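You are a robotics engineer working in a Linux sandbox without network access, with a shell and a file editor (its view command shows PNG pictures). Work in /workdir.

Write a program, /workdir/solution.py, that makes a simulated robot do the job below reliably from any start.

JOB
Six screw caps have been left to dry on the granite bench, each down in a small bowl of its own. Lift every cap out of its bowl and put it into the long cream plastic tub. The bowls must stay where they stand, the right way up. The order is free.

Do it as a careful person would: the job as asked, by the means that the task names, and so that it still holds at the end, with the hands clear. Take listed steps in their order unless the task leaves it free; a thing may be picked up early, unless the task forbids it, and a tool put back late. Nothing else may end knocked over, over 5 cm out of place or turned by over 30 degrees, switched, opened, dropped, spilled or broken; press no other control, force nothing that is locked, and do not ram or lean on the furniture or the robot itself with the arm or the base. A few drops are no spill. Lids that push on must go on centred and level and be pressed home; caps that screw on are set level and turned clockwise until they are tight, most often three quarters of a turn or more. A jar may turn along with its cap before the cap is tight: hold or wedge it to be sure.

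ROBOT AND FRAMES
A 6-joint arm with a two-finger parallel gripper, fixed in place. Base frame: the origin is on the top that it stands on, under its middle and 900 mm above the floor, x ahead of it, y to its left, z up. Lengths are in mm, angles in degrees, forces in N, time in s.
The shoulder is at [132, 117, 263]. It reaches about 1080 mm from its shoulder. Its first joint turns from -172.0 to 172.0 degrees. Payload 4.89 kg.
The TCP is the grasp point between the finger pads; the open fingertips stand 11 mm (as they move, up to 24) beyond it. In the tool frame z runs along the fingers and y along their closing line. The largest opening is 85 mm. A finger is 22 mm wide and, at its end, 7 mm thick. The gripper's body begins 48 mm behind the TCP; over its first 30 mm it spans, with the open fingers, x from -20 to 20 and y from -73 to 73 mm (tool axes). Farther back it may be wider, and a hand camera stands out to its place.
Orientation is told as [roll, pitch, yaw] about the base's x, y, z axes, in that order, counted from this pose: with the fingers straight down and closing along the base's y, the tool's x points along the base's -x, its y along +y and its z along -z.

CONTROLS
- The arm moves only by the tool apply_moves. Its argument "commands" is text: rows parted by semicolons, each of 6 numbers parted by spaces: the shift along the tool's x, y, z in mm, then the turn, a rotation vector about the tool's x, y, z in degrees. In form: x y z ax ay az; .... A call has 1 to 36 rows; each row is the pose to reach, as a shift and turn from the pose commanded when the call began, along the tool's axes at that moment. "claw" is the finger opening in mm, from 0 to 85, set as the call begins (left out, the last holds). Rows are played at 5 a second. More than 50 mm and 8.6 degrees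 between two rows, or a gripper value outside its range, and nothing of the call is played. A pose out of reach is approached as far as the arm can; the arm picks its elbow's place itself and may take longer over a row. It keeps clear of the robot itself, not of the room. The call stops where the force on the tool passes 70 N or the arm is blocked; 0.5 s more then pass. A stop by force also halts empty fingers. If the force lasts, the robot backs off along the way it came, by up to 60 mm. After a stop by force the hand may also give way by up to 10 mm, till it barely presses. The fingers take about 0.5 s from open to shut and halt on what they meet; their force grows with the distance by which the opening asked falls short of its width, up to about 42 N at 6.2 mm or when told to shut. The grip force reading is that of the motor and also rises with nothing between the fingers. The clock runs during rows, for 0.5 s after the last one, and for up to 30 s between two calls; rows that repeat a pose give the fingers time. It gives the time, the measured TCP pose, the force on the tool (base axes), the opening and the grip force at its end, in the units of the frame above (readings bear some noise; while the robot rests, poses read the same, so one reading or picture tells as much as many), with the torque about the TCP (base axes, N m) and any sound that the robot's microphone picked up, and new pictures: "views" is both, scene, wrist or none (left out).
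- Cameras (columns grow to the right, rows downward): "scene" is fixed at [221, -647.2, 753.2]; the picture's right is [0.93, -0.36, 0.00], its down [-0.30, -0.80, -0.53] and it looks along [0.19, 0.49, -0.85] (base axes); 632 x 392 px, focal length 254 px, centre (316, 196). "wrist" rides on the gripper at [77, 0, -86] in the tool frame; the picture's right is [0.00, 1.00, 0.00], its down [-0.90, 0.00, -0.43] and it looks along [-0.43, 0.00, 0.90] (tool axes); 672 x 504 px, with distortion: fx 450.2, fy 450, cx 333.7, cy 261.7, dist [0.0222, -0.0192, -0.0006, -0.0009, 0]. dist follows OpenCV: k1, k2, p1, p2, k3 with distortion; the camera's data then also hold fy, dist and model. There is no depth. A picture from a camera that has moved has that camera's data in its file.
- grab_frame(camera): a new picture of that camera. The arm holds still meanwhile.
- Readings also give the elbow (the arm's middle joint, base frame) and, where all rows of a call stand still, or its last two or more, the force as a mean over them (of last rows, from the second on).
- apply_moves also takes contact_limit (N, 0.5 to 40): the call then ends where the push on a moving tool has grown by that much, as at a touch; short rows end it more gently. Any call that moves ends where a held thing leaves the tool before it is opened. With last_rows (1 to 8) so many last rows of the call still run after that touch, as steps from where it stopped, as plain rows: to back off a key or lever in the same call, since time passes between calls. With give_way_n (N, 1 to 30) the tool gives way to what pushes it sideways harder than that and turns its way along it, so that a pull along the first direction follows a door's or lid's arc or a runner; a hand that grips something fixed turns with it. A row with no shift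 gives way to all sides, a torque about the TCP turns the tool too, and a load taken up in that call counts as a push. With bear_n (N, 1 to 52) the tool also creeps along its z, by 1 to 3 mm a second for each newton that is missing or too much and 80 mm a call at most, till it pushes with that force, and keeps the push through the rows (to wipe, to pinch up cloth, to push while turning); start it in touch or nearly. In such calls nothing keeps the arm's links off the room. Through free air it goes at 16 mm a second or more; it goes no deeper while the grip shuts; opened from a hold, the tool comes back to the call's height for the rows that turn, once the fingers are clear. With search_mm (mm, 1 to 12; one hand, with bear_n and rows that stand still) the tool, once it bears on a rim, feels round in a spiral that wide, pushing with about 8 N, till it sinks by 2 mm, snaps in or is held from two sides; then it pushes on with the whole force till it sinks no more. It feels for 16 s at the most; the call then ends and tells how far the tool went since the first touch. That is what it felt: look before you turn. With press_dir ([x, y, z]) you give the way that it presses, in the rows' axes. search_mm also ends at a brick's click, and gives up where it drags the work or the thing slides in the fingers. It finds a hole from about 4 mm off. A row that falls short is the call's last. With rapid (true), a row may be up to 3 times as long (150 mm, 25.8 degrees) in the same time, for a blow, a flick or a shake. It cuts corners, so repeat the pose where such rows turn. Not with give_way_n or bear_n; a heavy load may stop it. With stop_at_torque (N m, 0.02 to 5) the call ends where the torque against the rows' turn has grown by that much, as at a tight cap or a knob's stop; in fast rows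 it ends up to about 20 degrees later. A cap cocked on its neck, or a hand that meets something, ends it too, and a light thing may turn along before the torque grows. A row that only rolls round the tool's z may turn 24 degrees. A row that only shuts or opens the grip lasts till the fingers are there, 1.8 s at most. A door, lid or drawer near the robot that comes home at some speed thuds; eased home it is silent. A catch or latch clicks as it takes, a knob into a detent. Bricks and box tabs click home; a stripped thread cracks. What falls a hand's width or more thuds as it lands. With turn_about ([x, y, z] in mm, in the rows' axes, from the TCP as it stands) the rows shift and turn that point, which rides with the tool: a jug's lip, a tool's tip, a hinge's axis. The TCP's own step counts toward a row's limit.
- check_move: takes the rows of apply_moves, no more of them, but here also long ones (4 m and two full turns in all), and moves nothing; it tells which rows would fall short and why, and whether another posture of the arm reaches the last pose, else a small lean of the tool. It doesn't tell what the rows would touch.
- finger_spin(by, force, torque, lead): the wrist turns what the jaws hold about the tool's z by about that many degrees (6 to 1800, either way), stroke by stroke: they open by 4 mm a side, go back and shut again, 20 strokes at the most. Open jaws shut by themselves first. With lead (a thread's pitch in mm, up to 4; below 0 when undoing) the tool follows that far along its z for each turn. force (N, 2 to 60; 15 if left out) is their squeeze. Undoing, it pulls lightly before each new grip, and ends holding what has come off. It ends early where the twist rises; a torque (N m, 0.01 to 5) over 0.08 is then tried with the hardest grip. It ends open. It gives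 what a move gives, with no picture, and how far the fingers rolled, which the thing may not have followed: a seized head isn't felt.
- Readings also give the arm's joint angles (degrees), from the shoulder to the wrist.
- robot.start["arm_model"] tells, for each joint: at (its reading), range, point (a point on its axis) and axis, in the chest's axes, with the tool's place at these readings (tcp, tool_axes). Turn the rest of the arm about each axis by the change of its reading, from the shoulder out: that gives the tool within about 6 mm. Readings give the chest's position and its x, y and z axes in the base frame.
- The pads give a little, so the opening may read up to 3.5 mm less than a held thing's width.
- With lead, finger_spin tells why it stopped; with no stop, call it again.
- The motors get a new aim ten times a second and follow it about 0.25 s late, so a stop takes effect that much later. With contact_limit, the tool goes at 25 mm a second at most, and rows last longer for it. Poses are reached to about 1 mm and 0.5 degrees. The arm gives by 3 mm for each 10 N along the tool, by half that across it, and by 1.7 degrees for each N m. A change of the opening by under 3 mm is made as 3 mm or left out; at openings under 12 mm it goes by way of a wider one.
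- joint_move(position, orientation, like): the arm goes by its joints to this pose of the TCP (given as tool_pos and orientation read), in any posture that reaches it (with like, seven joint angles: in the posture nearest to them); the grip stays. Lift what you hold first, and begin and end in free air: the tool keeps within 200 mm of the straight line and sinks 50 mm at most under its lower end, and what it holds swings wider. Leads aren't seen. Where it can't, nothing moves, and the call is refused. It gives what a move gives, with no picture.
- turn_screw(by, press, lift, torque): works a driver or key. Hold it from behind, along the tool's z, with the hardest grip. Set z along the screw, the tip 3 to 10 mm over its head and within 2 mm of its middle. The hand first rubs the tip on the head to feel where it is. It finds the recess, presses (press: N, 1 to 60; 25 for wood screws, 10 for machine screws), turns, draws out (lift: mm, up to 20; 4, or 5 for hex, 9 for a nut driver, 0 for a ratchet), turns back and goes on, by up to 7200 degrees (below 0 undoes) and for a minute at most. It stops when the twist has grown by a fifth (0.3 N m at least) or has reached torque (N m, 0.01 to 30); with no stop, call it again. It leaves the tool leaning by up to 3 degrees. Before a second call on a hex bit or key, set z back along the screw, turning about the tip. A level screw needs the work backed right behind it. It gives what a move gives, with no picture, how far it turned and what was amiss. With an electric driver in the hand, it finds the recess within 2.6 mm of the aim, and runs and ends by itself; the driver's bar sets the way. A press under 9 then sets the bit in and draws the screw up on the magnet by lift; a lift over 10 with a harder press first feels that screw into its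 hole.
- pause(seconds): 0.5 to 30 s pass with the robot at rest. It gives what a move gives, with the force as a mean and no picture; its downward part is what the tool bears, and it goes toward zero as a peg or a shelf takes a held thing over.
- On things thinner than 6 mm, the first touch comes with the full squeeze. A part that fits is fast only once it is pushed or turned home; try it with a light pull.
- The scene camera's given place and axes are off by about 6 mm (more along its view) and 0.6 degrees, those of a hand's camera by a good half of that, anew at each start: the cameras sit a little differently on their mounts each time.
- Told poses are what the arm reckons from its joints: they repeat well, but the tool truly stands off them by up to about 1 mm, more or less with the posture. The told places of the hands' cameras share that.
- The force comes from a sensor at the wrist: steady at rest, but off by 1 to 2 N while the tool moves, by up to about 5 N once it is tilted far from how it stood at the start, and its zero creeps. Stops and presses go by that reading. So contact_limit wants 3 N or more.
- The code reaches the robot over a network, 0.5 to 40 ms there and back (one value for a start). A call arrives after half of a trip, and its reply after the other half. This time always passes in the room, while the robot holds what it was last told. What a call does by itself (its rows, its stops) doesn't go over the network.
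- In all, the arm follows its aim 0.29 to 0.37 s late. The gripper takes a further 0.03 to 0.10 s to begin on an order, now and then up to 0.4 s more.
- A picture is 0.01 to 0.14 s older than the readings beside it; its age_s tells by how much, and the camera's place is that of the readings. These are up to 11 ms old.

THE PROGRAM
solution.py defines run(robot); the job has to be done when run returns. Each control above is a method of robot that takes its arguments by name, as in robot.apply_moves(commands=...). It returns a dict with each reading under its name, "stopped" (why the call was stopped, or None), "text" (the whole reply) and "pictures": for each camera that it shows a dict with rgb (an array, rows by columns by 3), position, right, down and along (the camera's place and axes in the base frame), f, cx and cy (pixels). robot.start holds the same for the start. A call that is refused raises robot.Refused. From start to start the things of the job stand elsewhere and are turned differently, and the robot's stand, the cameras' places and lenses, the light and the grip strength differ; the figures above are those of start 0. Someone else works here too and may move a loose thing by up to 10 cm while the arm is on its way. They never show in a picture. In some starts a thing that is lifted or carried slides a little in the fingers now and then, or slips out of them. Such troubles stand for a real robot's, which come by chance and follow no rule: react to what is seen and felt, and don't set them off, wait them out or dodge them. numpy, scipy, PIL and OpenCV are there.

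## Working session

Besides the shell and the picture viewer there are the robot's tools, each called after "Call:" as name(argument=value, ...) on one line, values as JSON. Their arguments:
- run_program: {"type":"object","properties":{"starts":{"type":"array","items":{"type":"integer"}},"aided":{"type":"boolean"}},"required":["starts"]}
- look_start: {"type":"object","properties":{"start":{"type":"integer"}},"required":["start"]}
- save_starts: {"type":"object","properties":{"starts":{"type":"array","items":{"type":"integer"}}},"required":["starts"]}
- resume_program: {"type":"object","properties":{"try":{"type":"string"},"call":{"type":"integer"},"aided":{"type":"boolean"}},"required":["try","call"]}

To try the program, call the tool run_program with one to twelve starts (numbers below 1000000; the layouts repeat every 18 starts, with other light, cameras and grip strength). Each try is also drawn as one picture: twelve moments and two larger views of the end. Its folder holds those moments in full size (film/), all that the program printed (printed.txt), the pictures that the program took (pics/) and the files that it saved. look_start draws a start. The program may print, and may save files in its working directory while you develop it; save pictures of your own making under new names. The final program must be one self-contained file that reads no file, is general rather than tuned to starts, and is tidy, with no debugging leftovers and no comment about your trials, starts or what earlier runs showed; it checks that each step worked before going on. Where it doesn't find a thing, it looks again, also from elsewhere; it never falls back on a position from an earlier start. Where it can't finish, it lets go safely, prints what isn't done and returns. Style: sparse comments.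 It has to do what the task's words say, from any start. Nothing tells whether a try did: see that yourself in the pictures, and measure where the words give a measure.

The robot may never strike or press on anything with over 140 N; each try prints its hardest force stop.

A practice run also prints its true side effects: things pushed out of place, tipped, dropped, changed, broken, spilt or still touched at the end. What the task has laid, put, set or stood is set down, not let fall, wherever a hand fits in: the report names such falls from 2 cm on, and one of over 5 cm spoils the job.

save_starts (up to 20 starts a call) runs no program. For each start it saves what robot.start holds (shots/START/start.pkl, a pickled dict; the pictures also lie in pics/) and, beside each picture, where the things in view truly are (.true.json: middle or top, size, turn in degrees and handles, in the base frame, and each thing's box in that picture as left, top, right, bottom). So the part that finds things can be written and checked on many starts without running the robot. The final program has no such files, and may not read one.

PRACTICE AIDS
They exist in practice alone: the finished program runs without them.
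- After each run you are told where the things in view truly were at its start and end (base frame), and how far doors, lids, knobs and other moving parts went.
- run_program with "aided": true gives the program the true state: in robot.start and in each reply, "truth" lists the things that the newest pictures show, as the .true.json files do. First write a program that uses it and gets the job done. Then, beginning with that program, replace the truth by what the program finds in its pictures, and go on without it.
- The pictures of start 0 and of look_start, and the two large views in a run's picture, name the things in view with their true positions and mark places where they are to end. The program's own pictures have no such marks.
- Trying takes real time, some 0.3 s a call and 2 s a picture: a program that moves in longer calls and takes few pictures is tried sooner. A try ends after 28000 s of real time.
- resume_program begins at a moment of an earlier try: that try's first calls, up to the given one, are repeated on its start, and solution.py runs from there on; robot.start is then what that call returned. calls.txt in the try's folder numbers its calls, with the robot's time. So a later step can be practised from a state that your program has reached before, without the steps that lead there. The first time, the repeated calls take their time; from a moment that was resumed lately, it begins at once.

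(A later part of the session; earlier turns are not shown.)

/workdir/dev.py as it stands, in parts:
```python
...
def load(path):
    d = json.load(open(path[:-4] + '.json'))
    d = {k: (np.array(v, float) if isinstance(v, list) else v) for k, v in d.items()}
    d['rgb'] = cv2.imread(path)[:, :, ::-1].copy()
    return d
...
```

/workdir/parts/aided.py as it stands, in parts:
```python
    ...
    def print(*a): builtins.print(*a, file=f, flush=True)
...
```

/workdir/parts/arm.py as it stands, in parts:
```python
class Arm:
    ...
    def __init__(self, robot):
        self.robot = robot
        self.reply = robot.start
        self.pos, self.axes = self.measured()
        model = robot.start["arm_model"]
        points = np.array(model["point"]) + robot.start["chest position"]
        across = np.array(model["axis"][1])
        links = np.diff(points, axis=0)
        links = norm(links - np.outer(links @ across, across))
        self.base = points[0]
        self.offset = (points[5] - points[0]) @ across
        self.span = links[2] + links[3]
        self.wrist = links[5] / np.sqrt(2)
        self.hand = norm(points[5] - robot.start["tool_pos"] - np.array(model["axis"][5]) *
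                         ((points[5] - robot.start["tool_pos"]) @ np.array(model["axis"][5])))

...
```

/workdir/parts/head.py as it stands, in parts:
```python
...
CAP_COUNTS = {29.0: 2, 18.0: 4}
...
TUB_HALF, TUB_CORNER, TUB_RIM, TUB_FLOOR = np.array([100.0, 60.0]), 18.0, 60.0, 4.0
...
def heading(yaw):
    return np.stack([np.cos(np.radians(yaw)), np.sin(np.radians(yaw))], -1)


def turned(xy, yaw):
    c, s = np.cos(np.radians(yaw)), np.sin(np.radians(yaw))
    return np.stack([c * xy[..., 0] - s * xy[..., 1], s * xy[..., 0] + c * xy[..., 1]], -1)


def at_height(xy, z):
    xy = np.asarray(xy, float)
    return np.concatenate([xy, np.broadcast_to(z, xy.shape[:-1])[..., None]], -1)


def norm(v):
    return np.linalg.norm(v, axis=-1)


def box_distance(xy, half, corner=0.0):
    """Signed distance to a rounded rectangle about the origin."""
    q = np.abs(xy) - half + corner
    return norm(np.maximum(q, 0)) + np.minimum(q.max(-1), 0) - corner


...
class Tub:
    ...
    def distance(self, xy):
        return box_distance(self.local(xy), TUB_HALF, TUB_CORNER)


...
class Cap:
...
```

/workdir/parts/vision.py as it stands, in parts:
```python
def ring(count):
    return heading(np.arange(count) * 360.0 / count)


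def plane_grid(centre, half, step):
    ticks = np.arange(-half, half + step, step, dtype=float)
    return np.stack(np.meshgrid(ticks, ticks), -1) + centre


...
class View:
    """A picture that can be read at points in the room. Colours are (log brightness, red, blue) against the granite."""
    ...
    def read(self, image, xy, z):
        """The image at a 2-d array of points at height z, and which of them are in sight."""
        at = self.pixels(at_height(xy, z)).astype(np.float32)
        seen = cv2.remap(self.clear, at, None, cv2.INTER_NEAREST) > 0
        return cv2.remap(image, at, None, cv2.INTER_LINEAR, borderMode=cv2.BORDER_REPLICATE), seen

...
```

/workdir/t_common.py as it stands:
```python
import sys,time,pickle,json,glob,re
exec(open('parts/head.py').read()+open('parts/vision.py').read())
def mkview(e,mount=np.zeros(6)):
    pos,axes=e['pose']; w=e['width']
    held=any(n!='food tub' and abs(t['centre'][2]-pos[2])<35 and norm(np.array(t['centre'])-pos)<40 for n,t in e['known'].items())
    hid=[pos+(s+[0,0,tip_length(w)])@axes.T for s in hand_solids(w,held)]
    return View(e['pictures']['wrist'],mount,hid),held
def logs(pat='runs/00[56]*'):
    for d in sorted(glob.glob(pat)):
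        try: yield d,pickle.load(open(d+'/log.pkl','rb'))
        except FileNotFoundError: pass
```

View /workdir/v/scenes0.png

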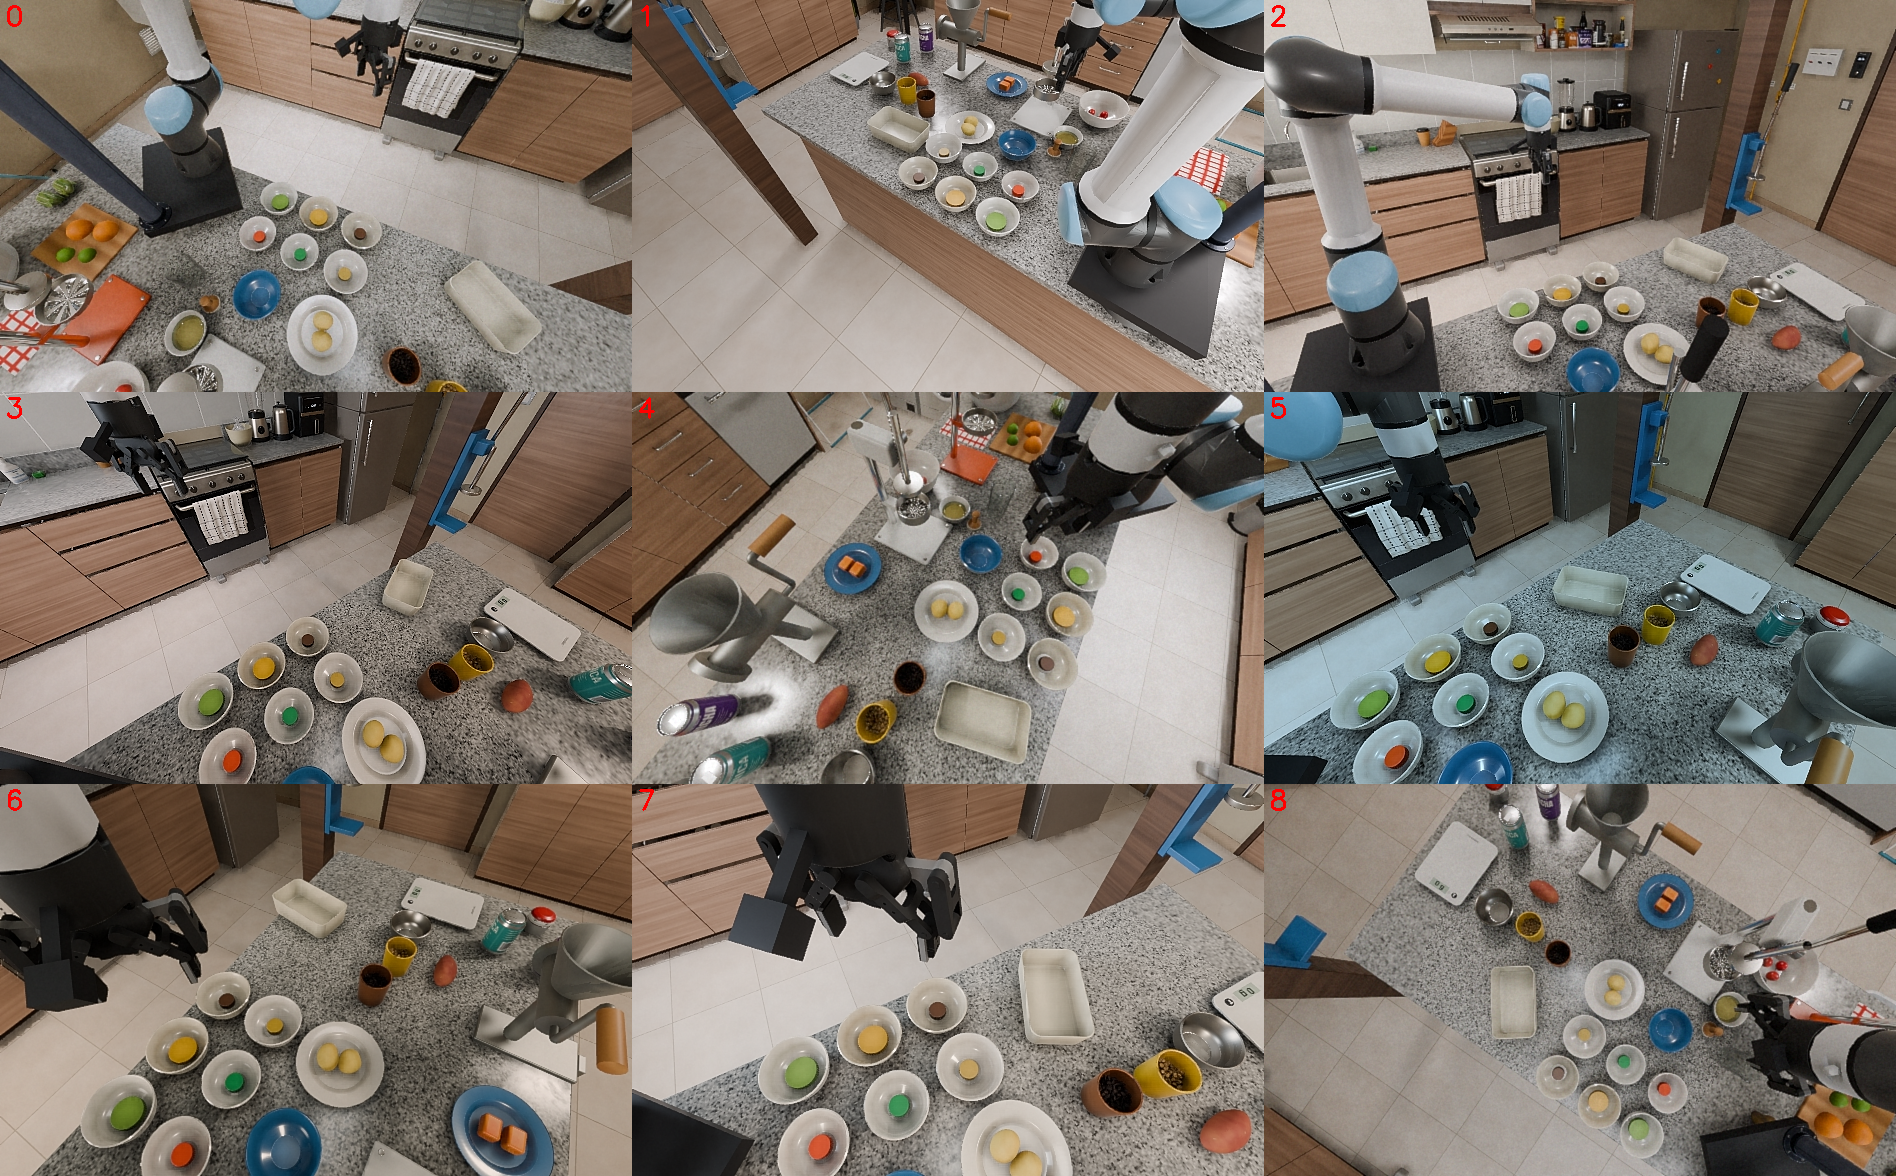

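View /workdir/v/scenes1.png

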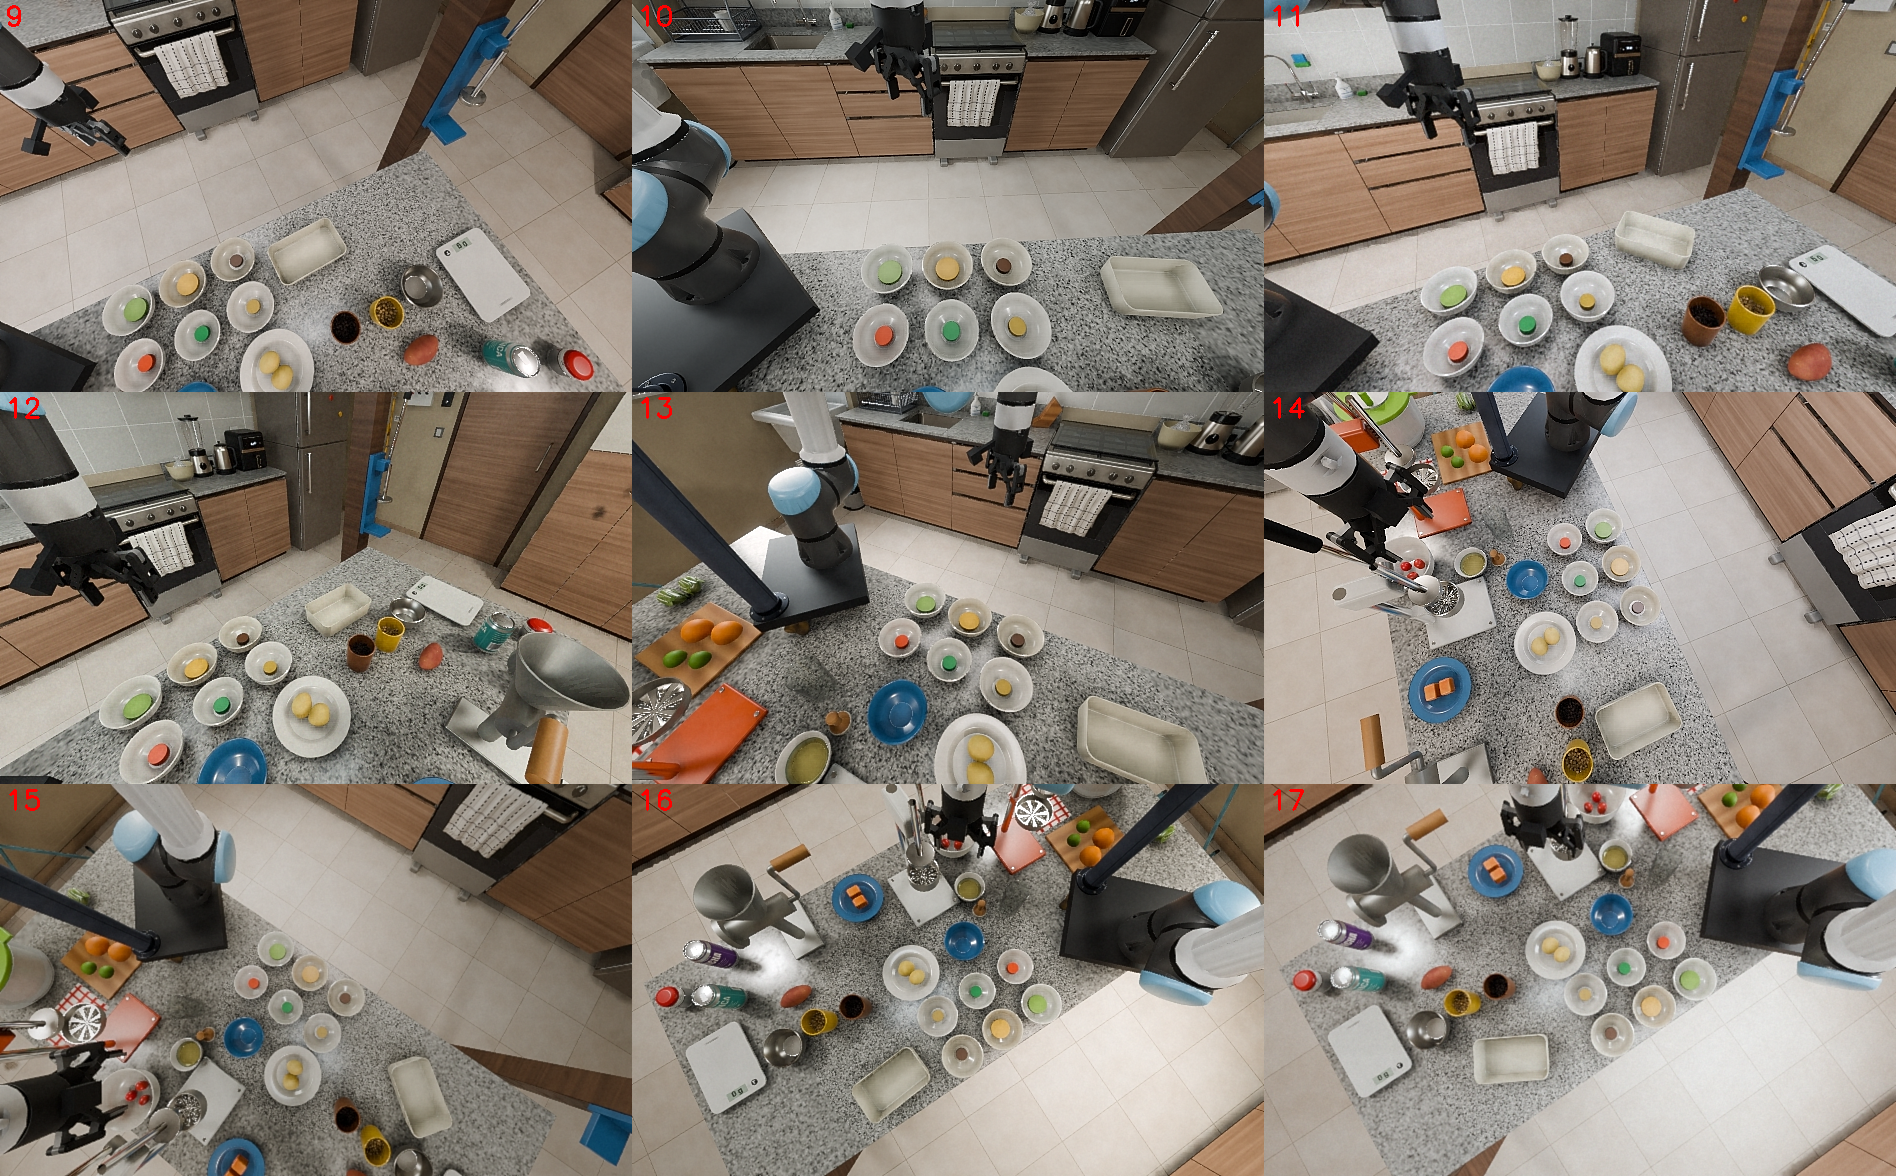

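```bash
cd /workdir && cat > t_stat.py <<'E'
from t_common import *
def scene_items():
    items=[]
    for d in sorted(glob.glob('shots/*'),key=lambda s:int(s[6:])):
        items.append((d,pickle.load(open(d+'/start.pkl','rb'))['pictures']['scene'],json.load(open(d+'/pics/000_scene.true.json'))['things']))
    for d,L in logs('runs/006*'): items.append((d,L[0]['pictures']['scene'],L[0]['truth']))
    return items
if __name__=='__main__':
  np.set_printoptions(precision=2,suppress=True,linewidth=200)
  for d,p,T in scene_items():
    v=View(p); tt=[t for t in T if 'tub' in t['name']][0]; tub=Tub(np.array(tt['centre'][:2]),tt['yaw'])
    g=plane_grid(tub.xy,140,3); dd=tub.distance(g)
    c,s=v.read(v.colours,g,60); gr,_=v.read(v.grain,g,60)
    m=(dd<-4)&s; o=(dd>8)&(dd<25)&s
    caps=[t for t in T if t['name'].endswith((' cap',' lid')) and 'size' in t]
    cc=[v.read(v.colours,np.array(t['centre'][:2])[None,None],22)[0][0,0] for t in caps]
    w=np.vstack([v.read(v.colours,np.array(t['centre'][:2])+44*ring(30)[None],40)[0][0] for t in caps])
    print(d[-7:],'tub',np.median(c[m],0),np.percentile(gr[m],[50,80]),'out',np.median(c[o],0),np.percentile(gr[o],[20,50]),'mincap %.2f'%min(norm(x[1:]) for x in cc),'bowl',np.percentile(norm(w[:,1:]),[50,90]),np.percentile(w[:,0],[10,50]))
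E
python3 t_stat.py
```

```text
shots/0 tub [ 0.5  -0.01  0.02] [0.11 0.16] out [ 0.28 -0.02  0.03] [0.21 0.48] mincap 0.48 bowl [0.05 0.07] [0.07 0.45]
shots/1 tub [ 0.33 -0.   -0.04] [0.24 0.47] out [ 0.17 -0.   -0.01] [0.21 0.51] mincap 0.12 bowl [0.03 0.08] [0.22 0.41]
shots/2 tub [ 0.52 -0.03 -0.  ] [0.17 0.33] out [ 0.38 -0.04  0.02] [0.17 0.41] mincap 0.17 bowl [0.05 0.07] [0.02 0.49]
shots/3 tub [ 0.46  0.01 -0.04] [0.15 0.37] out [ 0.22 -0.    0.  ] [0.44 0.6 ] mincap 0.46 bowl [0.03 0.08] [0.1  0.44]
shots/4 tub [ 0.48 -0.01 -0.03] [0.12 0.36] out [ 0.29 -0.03  0.03] [0.45 0.65] mincap 0.20 bowl [0.04 0.15] [0.16 0.47]
shots/5 tub [ 0.52  0.01 -0.04] [0.12 0.25] out [ 0.27 -0.01  0.01] [0.14 0.55] mincap 0.51 bowl [0.03 0.1 ] [-0.   0.5]
shots/6 tub [ 0.55  0.01 -0.03] [0.18 0.35] out [ 0.35  0.01 -0.01] [0.15 0.25] mincap 0.48 bowl [0.04 0.14] [-0.1   0.52]
shots/7 tub [ 0.41 -0.   -0.02] [0.09 0.19] out [ 0.25 -0.01  0.01] [0.41 0.62] mincap 0.42 bowl [0.03 0.07] [0.04 0.36]
shots/8 tub [ 0.47  0.   -0.03] [0.16 0.33] out [ 0.24 -0.02  0.02] [0.54 0.69] mincap 0.16 bowl [0.03 0.11] [0.2  0.42]
shots/9 tub [ 0.42  0.   -0.02] [0.13 0.53] out [ 0.23 -0.01  0.02] [0.51 0.68] mincap 0.20 bowl [0.02 0.04] [0.14 0.39]
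hots/10 tub [ 0.53  0.02 -0.04] [0.09 0.21] out [ 0.3  -0.01  0.01] [0.34 0.55] mincap 0.27 bowl [0.02 0.08] [0.31 0.5 ]
hots/11 tub [ 0.59 -0.02  0.01] [0.15 0.26] out [ 0.46 -0.02  0.02] [0.09 0.26] mincap 0.42 bowl [0.05 0.07] [0.19 0.54]
hots/12 tub [ 0.55  0.   -0.01] [0.15 0.29] out [ 0.34 -0.01  0.02] [0.35 0.46] mincap 0.41 bowl [0.03 0.05] [0.27 0.52]
hots/13 tub [ 0.48  0.01 -0.05] [0.09 0.2 ] out [ 0.2  -0.01  0.01] [0.47 0.71] mincap 0.32 bowl [0.03 0.1 ] [0.18 0.52]
hots/14 tub [ 0.39 -0.01 -0.02] [0.1  0.28] out [ 0.15 -0.02  0.02] [0.62 0.8 ] mincap 0.07 bowl [0.03 0.06] [0.33 0.44]
hots/15 tub [ 0.41 -0.01 -0.01] [0.16 0.4 ] out [ 0.19 -0.02  0.01] [0.46 0.64] mincap 0.05 bowl [0.05 0.11] [0.23 0.42]
hots/16 tub [ 0.4   0.   -0.04] [0.14 0.37] out [ 0.16 -0.02  0.01] [0.68 0.84] mincap 0.31 bowl [0.03 0.09] [0.33 0.47]
hots/17 tub [ 0.43 -0.01 -0.02] [0.16 0.4 ] out [ 0.22 -0.02  0.01] [0.6  0.78] mincap 0.24 bowl [0.03 0.05] [0.31 0.43]
start22 tub [ 0.49  0.01 -0.03] [0.11 0.32] out [ 0.23 -0.01  0.01] [0.58 0.83] mincap 0.21 bowl [0.02 0.09] [0.32 0.42]
start24 tub [ 0.47 -0.02 -0.02] [0.09 0.32] out [ 0.32 -0.02  0.01] [0.15 0.68] mincap 0.23 bowl [0.04 0.06] [0.4  0.51]
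start27 tub [ 0.42  0.01 -0.04] [0.1  0.27] out [ 0.14 -0.01  0.01] [0.59 0.78] mincap 0.23 bowl [0.02 0.07] [0.32 0.43]
start30 tub [ 0.47  0.01 -0.03] [0.21 0.38] out [ 0.19 -0.01  0.01] [0.5  0.68] mincap 0.36 bowl [0.03 0.09] [0.12 0.44]
start33 tub [ 0.56 -0.01 -0.02] [0.13 0.25] out [ 0.32 -0.02  0.01] [0.18 0.41] mincap 0.44 bowl [0.04 0.07] [0.1  0.46]
start35 tub [ 0.5  -0.01 -0.03] [0.09 0.18] out [ 0.28 -0.02  0.02] [0.17 0.53] mincap 0.51 bowl [0.03 0.07] [0.01 0.46]
```

Call:
save_starts(starts=[100,101,102,103,104,105,106,107,108,109,110,111,112,113,114,115,116,117])

```text
shots/100: start.pkl, pics/000_scene.true.json, pics/000_wrist.true.json
shots/101: start.pkl, pics/000_scene.true.json, pics/000_wrist.true.json
shots/102: start.pkl, pics/000_scene.true.json, pics/000_wrist.true.json
shots/103: start.pkl, pics/000_scene.true.json, pics/000_wrist.true.json
shots/104: start.pkl, pics/000_scene.true.json, pics/000_wrist.true.json
shots/105: start.pkl, pics/000_scene.true.json, pics/000_wrist.true.json
shots/106: start.pkl, pics/000_scene.true.json, pics/000_wrist.true.json
shots/107: start.pkl, pics/000_scene.true.json, pics/000_wrist.true.json
shots/108: start.pkl, pics/000_scene.true.json, pics/000_wrist.true.json
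shots/109: start.pkl, pics/000_scene.true.json, pics/000_wrist.true.json
shots/110: start.pkl, pics/000_scene.true.json, pics/000_wrist.true.json
shots/111: start.pkl, pics/000_scene.true.json, pics/000_wrist.true.json
shots/112: start.pkl, pics/000_scene.true.json, pics/000_wrist.true.json
shots/113: start.pkl, pics/000_scene.true.json, pics/000_wrist.true.json
shots/114: start.pkl, pics/000_scene.true.json, pics/000_wrist.true.json
shots/115: start.pkl, pics/000_scene.true.json, pics/000_wrist.true.json
shots/116: start.pkl, pics/000_scene.true.json, pics/000_wrist.true.json
shots/117: start.pkl, pics/000_scene.true.json, pics/000_wrist.true.json
```

```bash
cd /workdir && cp parts/vision.py parts/vision_old.py && cat > parts/vision.py <<'E'


def ring(count):
    return heading(np.arange(count) * 360.0 / count)


def plane_grid(centre, half, step):
    ticks = np.arange(-(half // step), half // step + 1) * float(step)
    return np.stack(np.meshgrid(ticks, ticks), -1) + centre


def blurred(image, sigma):
    return cv2.GaussianBlur(np.asarray(image, np.float32), (0, 0), sigma)


def camera_pose(picture, mount):
    axes = np.array([picture["right"], picture["down"], picture["along"]], float)
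    return picture["position"] + mount[:3] @ axes, Rotation.from_rotvec(mount[3:], degrees=True).as_matrix() @ axes


class View:
    """A picture that can be read at points in the room. Colours are (brightness, red, blue) against its usual grey."""

    def __init__(self, picture, mount=np.zeros(6), hidden=()):
        self.picture = picture
        self.origin, self.axes = camera_pose(picture, mount)
        self.focal = np.array([picture["f"], picture.get("fy", picture["f"])])
        self.rgb = blurred(picture["rgb"], 0.7)
        red, green, blue = np.log(self.rgb + 10).transpose(2, 0, 1)
        self.colours = np.dstack([0.4 * np.log(self.rgb.mean(2) + 10), red - green, blue - green])
        self.clear = np.ones(red.shape, np.uint8)
        for solid in hidden:
            cv2.fillConvexPoly(self.clear, cv2.convexHull(self.pixels(solid).astype(np.int32)), 0)
        self.clear = cv2.erode(self.clear, np.ones((15, 15), np.uint8))
        lit = (self.colours[..., 0] > np.percentile(self.colours[..., 0], 40)) & (self.clear > 0)
        self.colours -= np.median(self.colours[lit], 0)

    def pixels(self, points):
        q = (points - self.origin) @ self.axes.T
        x, y = (q[..., i] / q[..., 2].clip(10) for i in (0, 1))
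        if self.picture.get("dist") is not None:
            k1, k2, p1, p2, k3 = self.picture["dist"]
            r = (x * x + y * y).clip(max=1.5)
            gain = 1 + r * (k1 + r * (k2 + r * k3))
            x, y = x * gain + 2 * p1 * x * y + p2 * (r + 2 * x * x), y * gain + p1 * (r + 2 * y * y) + 2 * p2 * x * y
        return (np.stack([x, y], -1) * self.focal + [self.picture["cx"], self.picture["cy"]]).clip(-5000, 5000)

    def read(self, image, xy, z):
        """The image at a 2-d array of points at height z, and which of them are in sight."""
        at = self.pixels(at_height(xy, z)).astype(np.float32)
        seen = cv2.remap(self.clear, at, None, cv2.INTER_NEAREST) > 0
        return cv2.remap(image, at, None, cv2.INTER_LINEAR, borderMode=cv2.BORDER_REPLICATE), seen

    def pixel_size(self, xy, z):
        return norm(at_height(xy, z) - self.origin) / self.focal[0]

    def edges(self, points, normals, z, reach, bright_inside=False):
        """Snap an outline to the strongest edges along its normals; sides that face the camera are left out."""
        steps = np.linspace(-reach, reach, 41)
        rgb, seen = self.read(self.rgb, points[:, None] + steps[:, None] * normals[:, None], z)
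        change = np.gradient(rgb, axis=1)
        light = change.mean(2)
        tint = norm(change - light[..., None])
        strength = 2 * tint - light if bright_inside else np.hypot(tint, 0.5 * light)
        facing = ((points - self.origin[:2]) * normals).sum(1) < -0.08 * (self.origin[2] - z)
        usable = seen.all(1) & ~facing
        return (points + steps[strength.argmax(1), None] * normals)[usable], usable


class Plan:
    """A view laid out on a level plane, with the direction of its edges."""

    def __init__(self, view, centre, half, z, faint):
        size = view.pixel_size(centre, z)
        self.step = float(np.clip(2 * size, 1.5, 3.0))
        self.grid = plane_grid(centre, half, self.step)
        self.colours, seen = view.read(blurred(view.colours, 0.4 * self.step / size), self.grid, z)
        self.seen = cv2.erode(seen.astype(np.float32), np.ones((3, 3)))
        dy, dx = np.gradient(blurred(self.colours, 0.6), axis=(0, 1))
        tensor = blurred(np.dstack([dx * dx - dy * dy, 2 * dx * dy, dx * dx + dy * dy]).reshape(*seen.shape, 3, 3).sum(3), 0.8)
        self.edges = tensor[..., :2] * (self.seen / (tensor[..., 2] + faint ** 2))[..., None]

    def mean(self, values, weights):
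        weights = np.float32(weights / weights.sum())
        return cv2.filter2D(np.float32(values * self.seen), -1, weights) / cv2.filter2D(self.seen, -1, weights).clip(0.6)

    def outline(self, distance):
        """For each place, how well the edges follow a shape given by its signed distances."""
        ny, nx = np.gradient(distance, self.step)
        band = np.exp(-(distance / self.step) ** 2)
        band /= band.sum()
        along = sum(cv2.filter2D(self.edges[..., i], -1, np.float32(band * n)) for i, n in enumerate((nx * nx - ny * ny, 2 * nx * ny)))
        return along / cv2.filter2D(self.seen, -1, np.float32(band)).clip(0.6)

    def peaks(self, score, least, apart, most):
        score = score.copy()
        for _ in range(most):
            at = np.unravel_index(score.argmax(), score.shape)
            if score[at] < least:
                return
            yield at
            score[norm(self.grid - self.grid[at]) < apart] = -1
E
cat > t_scene.py <<'E'
from t_stat import *
for d,p,T in scene_items():
    t0=time.time(); v=View(p); C=np.array([500.,-100])
    tt=[t for t in T if 'tub' in t['name']][0]; txy=np.array(tt['centre'][:2])
    P=Plan(v,C,850,60,0.006); patch=plane_grid(0.,125,P.step)
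    yaws=np.arange(0,180,4.)
    sc=np.array([P.outline(box_distance(turned(patch,-y),TUB_HALF-1,TUB_CORNER)) for y in yaws]); best=sc.max(0)*(norm(P.grid)<1250)
    s=''
    for at in P.peaks(best,0.2,60,3):
        s+=' %4d:%.2f'%(norm(P.grid[at]-txy),best[at])
    t1=time.time()
    tc=[np.array(t['centre'][:2]) for t in T if t['name'].endswith((' cap',' lid')) and 'size' in t]
    P=Plan(v,C,850,50,0.006); patch=norm(plane_grid(0.,70,P.step))
    bowl=np.maximum(P.outline(patch-54),P.outline(patch-59))
    s2=''
    for at in P.peaks(bowl,0.2,60,9):
        s2+=' %s%.2f'%('*' if min(norm(P.grid[at]-x) for x in tc)<20 else '-',bowl[at])
    print(d[-7:],s,'|',s2,'%.1f %.1f'%(t1-t0,time.time()-t1))
E
python3 t_scene.py
```

```text
shots/0     2:0.68  667:0.59  884:0.57 |  -0.98 *0.92 *0.91 *0.91 *0.82 -0.78 *0.78 *0.77 -0.75 1.7 0.2
shots/1  1200:0.82    1:0.81  214:0.63 |  *0.93 *0.92 *0.90 *0.89 *0.89 -0.83 -0.72 *0.69 -0.60 1.7 0.2
shots/2   584:0.66  668:0.64   18:0.59 |  -0.96 *0.94 *0.93 *0.90 *0.70 *0.70 *0.70 -0.68 -0.54 1.6 0.2
shots/3     8:0.84  626:0.59  804:0.56 |  *0.93 *0.92 *0.92 *0.90 *0.86 -0.85 *0.85 -0.60 -0.52 1.6 0.2
shots/4     7:0.85 1016:0.66  840:0.62 |  -0.95 *0.93 *0.92 *0.88 *0.85 -0.83 *0.83 *0.73 -0.72 1.6 0.2
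shots/5     7:0.73 1139:0.72  679:0.70 |  *0.94 *0.94 *0.93 -0.87 *0.85 *0.81 -0.80 *0.79 -0.60 1.6 0.2
shots/6    26:0.74  702:0.62  708:0.60 |  -0.98 *0.95 *0.94 *0.93 -0.92 *0.88 *0.83 -0.80 -0.80 1.7 0.2
shots/7     6:0.84  881:0.61  715:0.60 |  *0.94 *0.93 *0.93 *0.89 *0.87 *0.85 -0.72 -0.70 -0.48 1.6 0.2
shots/8     6:0.82  753:0.58  907:0.52 |  -0.98 *0.93 *0.92 *0.89 *0.86 -0.82 *0.81 *0.76 -0.72 1.7 0.2
shots/9    13:0.86  984:0.58 1076:0.57 |  *0.94 *0.93 *0.92 *0.87 *0.81 *0.80 -0.76 -0.74 -0.56 1.6 0.2
hots/10     7:0.83  965:0.56 1010:0.56 |  *0.92 *0.89 *0.88 *0.87 *0.83 *0.75 -0.50 -0.48 -0.48 1.7 0.2
hots/11     5:0.66  755:0.66 1053:0.62 |  *0.93 *0.92 *0.87 *0.81 *0.81 *0.77 -0.67 -0.65 -0.49 1.6 0.2
hots/12     8:0.70 1069:0.57  912:0.55 |  -0.94 *0.92 *0.92 *0.89 *0.83 *0.79 *0.73 -0.71 -0.47 1.6 0.2
hots/13     4:0.85 1236:0.64  937:0.59 |  -0.98 *0.88 *0.86 *0.85 -0.83 *0.82 -0.79 *0.78 *0.77 1.6 0.2
hots/14     7:0.84  683:0.68 1106:0.63 |  -0.98 *0.88 *0.88 *0.88 *0.87 *0.84 -0.82 *0.78 -0.72 1.6 0.2
hots/15    20:0.78 1071:0.69 1094:0.57 |  -0.98 -0.89 *0.89 *0.88 -0.88 *0.84 *0.82 *0.77 -0.73 1.5 0.2
hots/16     1:0.86 1175:0.63  982:0.60 |  -0.97 *0.91 *0.91 *0.90 -0.88 *0.86 *0.85 *0.83 -0.73 1.6 0.2
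hots/17     6:0.83 1006:0.63 1203:0.59 |  -0.97 *0.93 *0.90 -0.87 *0.87 *0.86 *0.84 *0.81 -0.69 1.6 0.2
ots/100     9:0.84  524:0.57  394:0.54 |  -0.98 *0.92 *0.90 *0.90 *0.90 *0.89 -0.82 *0.76 -0.72 1.6 0.2
ots/101  1101:0.68  918:0.66   11:0.62 |  *0.93 *0.93 -0.85 *0.84 *0.83 *0.80 -0.79 *0.75 -0.45 1.6 0.2
ots/102     9:0.82  589:0.69 1238:0.59 |  -0.96 *0.94 *0.93 *0.92 *0.89 *0.85 *0.84 -0.75 -0.61 1.7 0.2
ots/103     6:0.88  830:0.67  987:0.63 |  -0.97 *0.92 *0.89 *0.88 *0.87 *0.85 *0.79 -0.77 -0.65 1.6 0.2
ots/104     2:0.85 1059:0.66  550:0.60 |  -0.97 *0.92 *0.92 *0.90 *0.83 *0.83 *0.80 -0.75 -0.73 1.6 0.2
ots/105     3:0.80 1004:0.67 1145:0.62 |  -0.97 *0.93 *0.92 *0.90 *0.87 -0.84 *0.84 *0.81 -0.77 1.6 0.2
ots/106     5:0.83 1084:0.71 1142:0.66 |  *0.90 *0.88 *0.86 *0.85 *0.84 *0.78 -0.68 -0.63 -0.61 1.6 0.2
ots/107     6:0.85  957:0.69  750:0.66 |  -0.98 *0.93 *0.92 *0.89 *0.87 *0.86 -0.85 -0.78 -0.71 1.5 0.2
ots/108     9:0.84 1128:0.69 1320:0.66 |  -0.97 *0.93 *0.92 *0.89 *0.87 *0.86 *0.83 -0.81 -0.76 1.6 0.2
ots/109    14:0.68  429:0.62  728:0.58 |  -0.97 *0.95 *0.95 *0.92 -0.79 -0.75 -0.73 *0.69 -0.66 1.5 0.2
ots/110     7:0.74  291:0.63  945:0.61 |  *0.93 *0.93 *0.91 *0.89 -0.87 *0.86 -0.72 *0.70 -0.66 1.6 0.2
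ots/111    25:0.76  175:0.65  985:0.63 |  -0.98 *0.92 -0.92 *0.90 -0.84 -0.82 -0.78 -0.63 -0.53 1.6 0.2
ots/112     8:0.86  941:0.55  621:0.55 |  *0.94 *0.94 *0.88 -0.83 *0.83 *0.75 -0.74 *0.63 -0.58 1.6 0.1
ots/113    10:0.70 1233:0.69 1504:0.63 |  *0.93 *0.92 *0.84 *0.81 *0.80 *0.77 -0.59 -0.50 -0.48 1.5 0.2
ots/114     8:0.81 1116:0.69  836:0.62 |  -0.96 *0.93 *0.91 *0.90 *0.84 -0.82 *0.80 *0.79 -0.71 1.6 0.2
ots/115     7:0.81  992:0.61  709:0.60 |  -0.97 *0.93 *0.92 *0.91 *0.86 -0.83 *0.78 *0.75 -0.70 1.6 0.2
ots/116     7:0.85  932:0.64  552:0.58 |  *0.94 *0.93 *0.90 *0.86 *0.83 -0.81 *0.80 -0.72 -0.66 1.6 0.2
ots/117    13:0.88 1015:0.73 1076:0.69 |  -0.94 *0.93 *0.92 *0.92 *0.87 *0.82 *0.80 -0.59 -0.58 1.7 0.2
start22     4:0.85  751:0.71  935:0.57 |  -0.98 *0.93 *0.92 *0.90 *0.88 *0.87 *0.87 -0.76 -0.72 1.7 0.2
start24    16:0.81 1445:0.66  791:0.60 |  -0.97 *0.92 *0.91 *0.90 -0.84 *0.84 *0.81 *0.76 -0.72 1.7 0.2
start27     3:0.84  580:0.64  941:0.64 |  -0.98 *0.92 *0.91 *0.88 *0.86 *0.85 -0.78 *0.77 -0.76 1.7 0.2
start30     1:0.77  779:0.74  766:0.68 |  -0.98 *0.91 -0.87 *0.84 *0.84 *0.82 *0.79 *0.76 -0.75 1.7 0.2
start33  1044:0.73   17:0.71 1070:0.62 |  -0.98 *0.95 *0.94 *0.94 -0.91 -0.86 *0.80 *0.75 -0.75 1.7 0.2
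start35    12:0.72 1042:0.66  959:0.61 |  *0.94 *0.93 *0.91 *0.86 *0.82 *0.77 -0.77 -0.60 -0.57 1.7 0.2
```

```bash
cd /workdir && cat >> parts/vision.py <<'E'


def fit_circle(view, xy, radius, z):
    """Centre, radius and the share of the outline that confirms them; None if too little is in sight."""
    rays, size = ring(90), view.pixel_size(xy, z)
    for reach in (3.5, 2.0, 1.5):
        points, _ = view.edges(xy + radius * rays, rays, z, max(reach, 2 * size))
        if len(points) < 24:
            return None
        fit = least_squares(lambda v: norm(points - v[:2]) - v[2], [*xy, radius], loss="cauchy", f_scale=0.7 * size)
        xy, radius = fit.x[:2], fit.x[2]
    return xy, radius, np.mean(np.abs(fit.fun) < max(0.5, 0.7 * size))


def find_caps(view, centre, half, z):
    """Evenly coloured discs of a cap's size whose tops lie near height z, best first."""
    plan = Plan(view, centre, half + 40, z, 0.008)
    spoke = norm(plane_grid(0.0, 42, plan.step))
    caps = []
    for radius in CAP_COUNTS:
        sizes = radius * np.array([0.95, 1.0, 1.06, 1.13])
        scores = np.array([plan.outline(spoke - size) for size in sizes])
        for at in plan.peaks(scores.max(0) * (norm(plan.grid - centre) < half), 0.4, 0.6 * radius, 14):
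            fit = fit_circle(view, plan.grid[at], sizes[scores[:, at[0], at[1]].argmax()], z)
            if not fit:
                continue
            xy, size, support = fit
            rings = np.array([0.3 * size, 0.6 * size, size - 3, size + 3])
            colours, seen = view.read(view.colours, xy + rings[:, None, None] * ring(36), z)
            colour = np.median(colours[:3][seen[:3]], 0)
            gaps = norm(colours - colour)
            uneven, contrast = np.percentile(gaps[:3][seen[:3]], 75), np.median(gaps[3][seen[3]])
            c = Cap(xy, radius, z, colour, support, size)
            c.edge = (scores[:, at[0], at[1]].max(), support, size / radius, uneven, contrast, norm(colour[1:]), colour[0])
            caps.append(c)
    return caps
E
cat > t_caps.py <<'E'
from t_common import *
rows=[]
for d,L in logs():
    for i,e in enumerate(L):
        if 'wrist' not in e['pictures'] or i==0: continue
        v,held=mkview(e); pos=e['pose'][0]
        K={n:t for n,t in e['known'].items() if 'tub' not in n and t['size'][2]<20}
        tub=Tub(np.array(e['known']['food tub']['centre'][:2]),e['known']['food tub']['yaw'])
        z=19.5 if tub.distance(pos[:2])<60 else 22.5
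        t0=time.time(); caps=find_caps(v,pos[:2],330 if pos[2]>190 else 220,z); dt=time.time()-t0
        used=set()
        for n,t in K.items():
            c=np.array(t['centre']); top=t['foot_top_z'][1]; r=29. if 'lid' in n else 18.
            if top>70: continue
            ap=v.origin[:2]+(c[:2]-v.origin[:2])*(v.origin[2]-z)/(v.origin[2]-top)
            _,seen=v.read(v.colours,c[:2]+r*ring(36)[None],top)
            m=[k for k,x in enumerate(caps) if norm(x.xy-ap)<8 and x.radius==r]
            used|=set(m)
            rows.append(dict(kind='T',d=d,i=i,n=n,seen=seen.mean(),dist=norm(c[:2]-pos[:2]),top=top,f=caps[m[0]].edge if m else None,err=caps[m[0]].xy-ap if m else None,intub=tub.distance(c[:2])<0,z=pos[2],dt=dt,col=caps[m[0]].colour if m else None))
        for k,x in enumerate(caps):
            if k not in used: rows.append(dict(kind='F',d=d,i=i,xy=x.xy,r=x.radius,f=x.edge,z=pos[2],near=min(norm(x.xy-t['centre'][:2]) for t in K.values())))
pickle.dump(rows,open('v/caps.pkl','wb'))
E
time python3 t_caps.py; cat > t_caps2.py <<'E'
import pickle,numpy as np
np.set_printoptions(precision=2,suppress=True,linewidth=200)
R=pickle.load(open('v/caps.pkl','rb'))
T=[r for r in R if r['kind']=='T']; F=[r for r in R if r['kind']=='F']
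print('dt',np.mean([r['dt'] for r in T]))
for name,sel in (('near bowl',lambda r:r['dist']<40 and not r['intub'] and r['z']<130),('bowl',lambda r:r['seen']>.9 and r['dist']<200 and not r['intub']),('tub',lambda r:r['seen']>.8 and r['intub'] and r['dist']<150)):
    S=[r for r in T if sel(r)]; f=np.array([r['f'] for r in S if r['f']])
    print(name,len(S),len(f)); print(np.percentile(f,[0,1,5,50,95,100],axis=0))
    print([(r['d'][9:],r['i'],r['n'][:6],round(r['seen'],1),int(r['z'])) for r in S if not r['f']][:14])
f=np.array([r['f'] for r in F]); print(len(F)); print(np.percentile(f,[5,50,95,99],axis=0))
E
python3 t_caps2.py
```

```text
dt 0.3305142280382988
near bowl 130 130
[[ 0.88  0.92  0.93  0.02  0.26  0.2  -0.47]
 [ 0.91  0.92  0.93  0.03  0.28  0.28 -0.47]
 [ 0.93  0.94  0.94  0.04  0.4   0.42 -0.44]
 [ 0.96  1.    0.97  0.14  0.84  0.87 -0.11]
 [ 0.98  1.    0.99  0.57  1.58  1.65 -0.05]
 [ 0.98  1.    1.    0.67  1.95  2.13 -0.02]]
[]
bowl 214 209
[[ 0.88  0.87  0.93  0.02  0.26  0.2  -0.47]
 [ 0.9   0.92  0.93  0.02  0.31  0.32 -0.47]
 [ 0.92  0.95  0.94  0.03  0.4   0.41 -0.42]
 [ 0.96  1.    0.97  0.1   0.74  0.79 -0.12]
 [ 0.98  1.    0.99  0.51  1.53  1.62 -0.04]
 [ 0.98  1.    1.    0.67  2.23  2.27 -0.02]]
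[('start3', 6, 'soy sa', np.float64(1.0), 109), ('start3', 7, 'fabric', np.float64(1.0), 119), ('start33', 1, 'honey ', np.float64(1.0), 299), ('start33', 4, 'fabric', np.float64(1.0), 150), ('start33', 13, 'fabric', np.float64(1.0), 120)]
tub 311 307
[[ 0.43  0.37  0.94  0.03  0.17  0.05 -0.48]
 [ 0.66  0.67  0.94  0.03  0.24  0.27 -0.46]
 [ 0.81  0.88  0.95  0.05  0.33  0.34 -0.43]
 [ 0.95  0.98  0.97  0.13  1.04  1.11 -0.14]
 [ 0.98  1.    1.05  0.46  2.17  2.3  -0.01]
 [ 0.98  1.    1.29  2.45  2.46  2.5   0.02]]
[('start2', 43, 'peanut', np.float64(0.9), 200), ('start3', 28, 'soy sa', np.float64(0.9), 139), ('start3', 36, 'honey ', np.float64(1.0), 146), ('start33', 43, 'honey ', np.float64(1.0), 199)]
3745
[[ 0.41  0.31  0.82  0.03  0.06  0.01 -0.41]
 [ 0.48  0.44  1.09  0.19  0.23  0.28 -0.1 ]
 [ 0.72  0.77  1.44  1.18  1.24  1.78  0.06]
 [ 0.82  1.    1.84  1.73  1.88  2.36  0.12]]
real	2m25.699s
user	2m24.768s
sys	0m0.566s
```

```bash
cd /workdir && cat > t_miss.py <<'E'
from t_common import *
np.set_printoptions(precision=2,suppress=True,linewidth=200)
ims=[]
for d,i in (('005_start3',6),('005_start3',7),('006_start33',1),('006_start33',13),('005_start3',28),('006_start33',43)):
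    e=pickle.load(open(f'runs/{d}/log.pkl','rb'))[i]; v,_=mkview(e); pos=e['pose'][0]
    im=np.ascontiguousarray(v.picture['rgb'][:,:,::-1])
    for c in find_caps(v,pos[:2],330 if pos[2]>190 else 220,22.5):
        if c.edge[0]>0.6:
            cv2.polylines(im,[v.pixels(at_height(c.xy+c.seen_radius*ring(30),22.5)).astype(np.int32)],True,(0,0,255) if c.edge[0]>.8 else (255,0,0))
    for n,t in e['known'].items(): cv2.circle(im,tuple(v.pixels(np.array(t['centre'])).astype(int)),3,(255,0,255),-1)
    ims.append(im)
cv2.imwrite('v/miss.png',np.vstack([np.hstack(ims[:3]),np.hstack(ims[3:])]))
E
python3 t_miss.py; cat >> t_caps2.py <<'E'
G=[r for r in F if r['f'][0]>0.7 and r['f'][1]>0.7 and 0.88<r['f'][2]<1.2]
print(len(G))
from collections import defaultdict
D=defaultdict(list)
for r in G: D[(r['d'][9:],r['r'],tuple((r['xy']/40).round()*40))].append(r)
for k,v in list(D.items())[:45]: print(k[0],k[1],v[0]['xy'].round(),len(v),v[0]['i'],int(v[0]['near']),np.array(v[0]['f']))
E
python3 t_caps2.py | tail -46
```

```text
near bowl 130 130
[[ 0.88  0.92  0.93  0.02  0.26  0.2  -0.47]
 [ 0.91  0.92  0.93  0.03  0.28  0.28 -0.47]
 [ 0.93  0.94  0.94  0.04  0.4   0.42 -0.44]
 [ 0.96  1.    0.97  0.14  0.84  0.87 -0.11]
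 [ 0.98  1.    0.99  0.57  1.58  1.65 -0.05]
 [ 0.98  1.    1.    0.67  1.95  2.13 -0.02]]
[]
bowl 214 209
[[ 0.88  0.87  0.93  0.02  0.26  0.2  -0.47]
 [ 0.9   0.92  0.93  0.02  0.31  0.32 -0.47]
 [ 0.92  0.95  0.94  0.03  0.4   0.41 -0.42]
 [ 0.96  1.    0.97  0.1   0.74  0.79 -0.12]
 [ 0.98  1.    0.99  0.51  1.53  1.62 -0.04]
 [ 0.98  1.    1.    0.67  2.23  2.27 -0.02]]
[('start3', 6, 'soy sa', np.float64(1.0), 109), ('start3', 7, 'fabric', np.float64(1.0), 119), ('start33', 1, 'honey ', np.float64(1.0), 299), ('start33', 4, 'fabric', np.float64(1.0), 150), ('start33', 13, 'fabric', np.float64(1.0), 120)]
tub 311 307
[[ 0.43  0.37  0.94  0.03  0.17  0.05 -0.48]
 [ 0.66  0.67  0.94  0.03  0.24  0.27 -0.46]
 [ 0.81  0.88  0.95  0.05  0.33  0.34 -0.43]
 [ 0.95  0.98  0.97  0.13  1.04  1.11 -0.14]
 [ 0.98  1.    1.05  0.46  2.17  2.3  -0.01]
 [ 0.98  1.    1.29  2.45  2.46  2.5   0.02]]
[('start2', 43, 'peanut', np.float64(0.9), 200), ('start3', 28, 'soy sa', np.float64(0.9), 139), ('start3', 36, 'honey ', np.float64(1.0), 146), ('start33', 43, 'honey ', np.float64(1.0), 199)]
3745
[[ 0.41  0.31  0.82  0.03  0.06  0.01 -0.41]
 [ 0.48  0.44  1.09  0.19  0.23  0.28 -0.1 ]
 [ 0.72  0.77  1.44  1.18  1.24  1.78  0.06]
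 [ 0.82  1.    1.84  1.73  1.88  2.36  0.12]]
26
start2 29.0 [ 517. -105.] 1 4 14 [ 0.79  0.71  1.08  0.75  0.43  0.4  -0.2 ]
start3 18.0 [ 399. -523.] 3 1 7 [ 0.91  0.96  0.96  0.1   0.94  1.   -0.1 ]
start3 18.0 [ 495. -428.] 2 7 8 [ 0.92  0.96  0.95  0.03  0.55  0.55 -0.41]
start3 18.0 [ 715. -752.] 1 28 7 [ 0.97  0.96  0.95  0.11  1.77  1.94 -0.23]
start3 18.0 [ 692. -704.] 1 35 10 [ 0.83  0.72  1.18  0.06  1.4   2.33 -0.14]
start3 18.0 [ 779. -747.] 4 36 8 [ 0.96  0.96  0.94  0.06  2.57  2.58 -0.3 ]
start5 29.0 [ 246. -625.] 1 5 177 [ 0.71  0.86  0.88  0.29  0.52  0.57 -0.04]
start8 29.0 [ 281. -663.] 1 5 180 [ 0.71  0.86  0.89  0.22  0.44  0.48 -0.05]
start27 29.0 [ 262. -589.] 1 6 141 [ 0.77  0.92  0.9   0.18  0.53  0.52 -0.06]
start30 29.0 [ 282. -667.] 1 5 183 [ 0.73  0.78  0.89  0.23  0.5   0.56 -0.05]
start33 18.0 [ 302. -423.] 2 1 7 [ 0.94  0.93  0.97  0.02  0.68  0.74 -0.17]
start33 18.0 [ 400. -520.] 1 1 10 [ 0.91  1.    0.96  0.07  0.84  0.89 -0.09]
start33 18.0 [ 494. -427.] 4 1 9 [ 0.91  0.94  0.97  0.03  0.49  0.53 -0.4 ]
start33 29.0 [ 301. -624.] 1 6 138 [ 0.79  0.96  0.92  0.26  0.61  0.67 -0.01]
start33 18.0 [ 204. -324.] 1 25 7 [ 0.85  1.    0.96  0.18  0.84  0.89 -0.16]
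start33 18.0 [ 685. -811.] 1 43 8 [ 0.97  0.94  0.94  0.22  1.85  1.89 -0.37]
```

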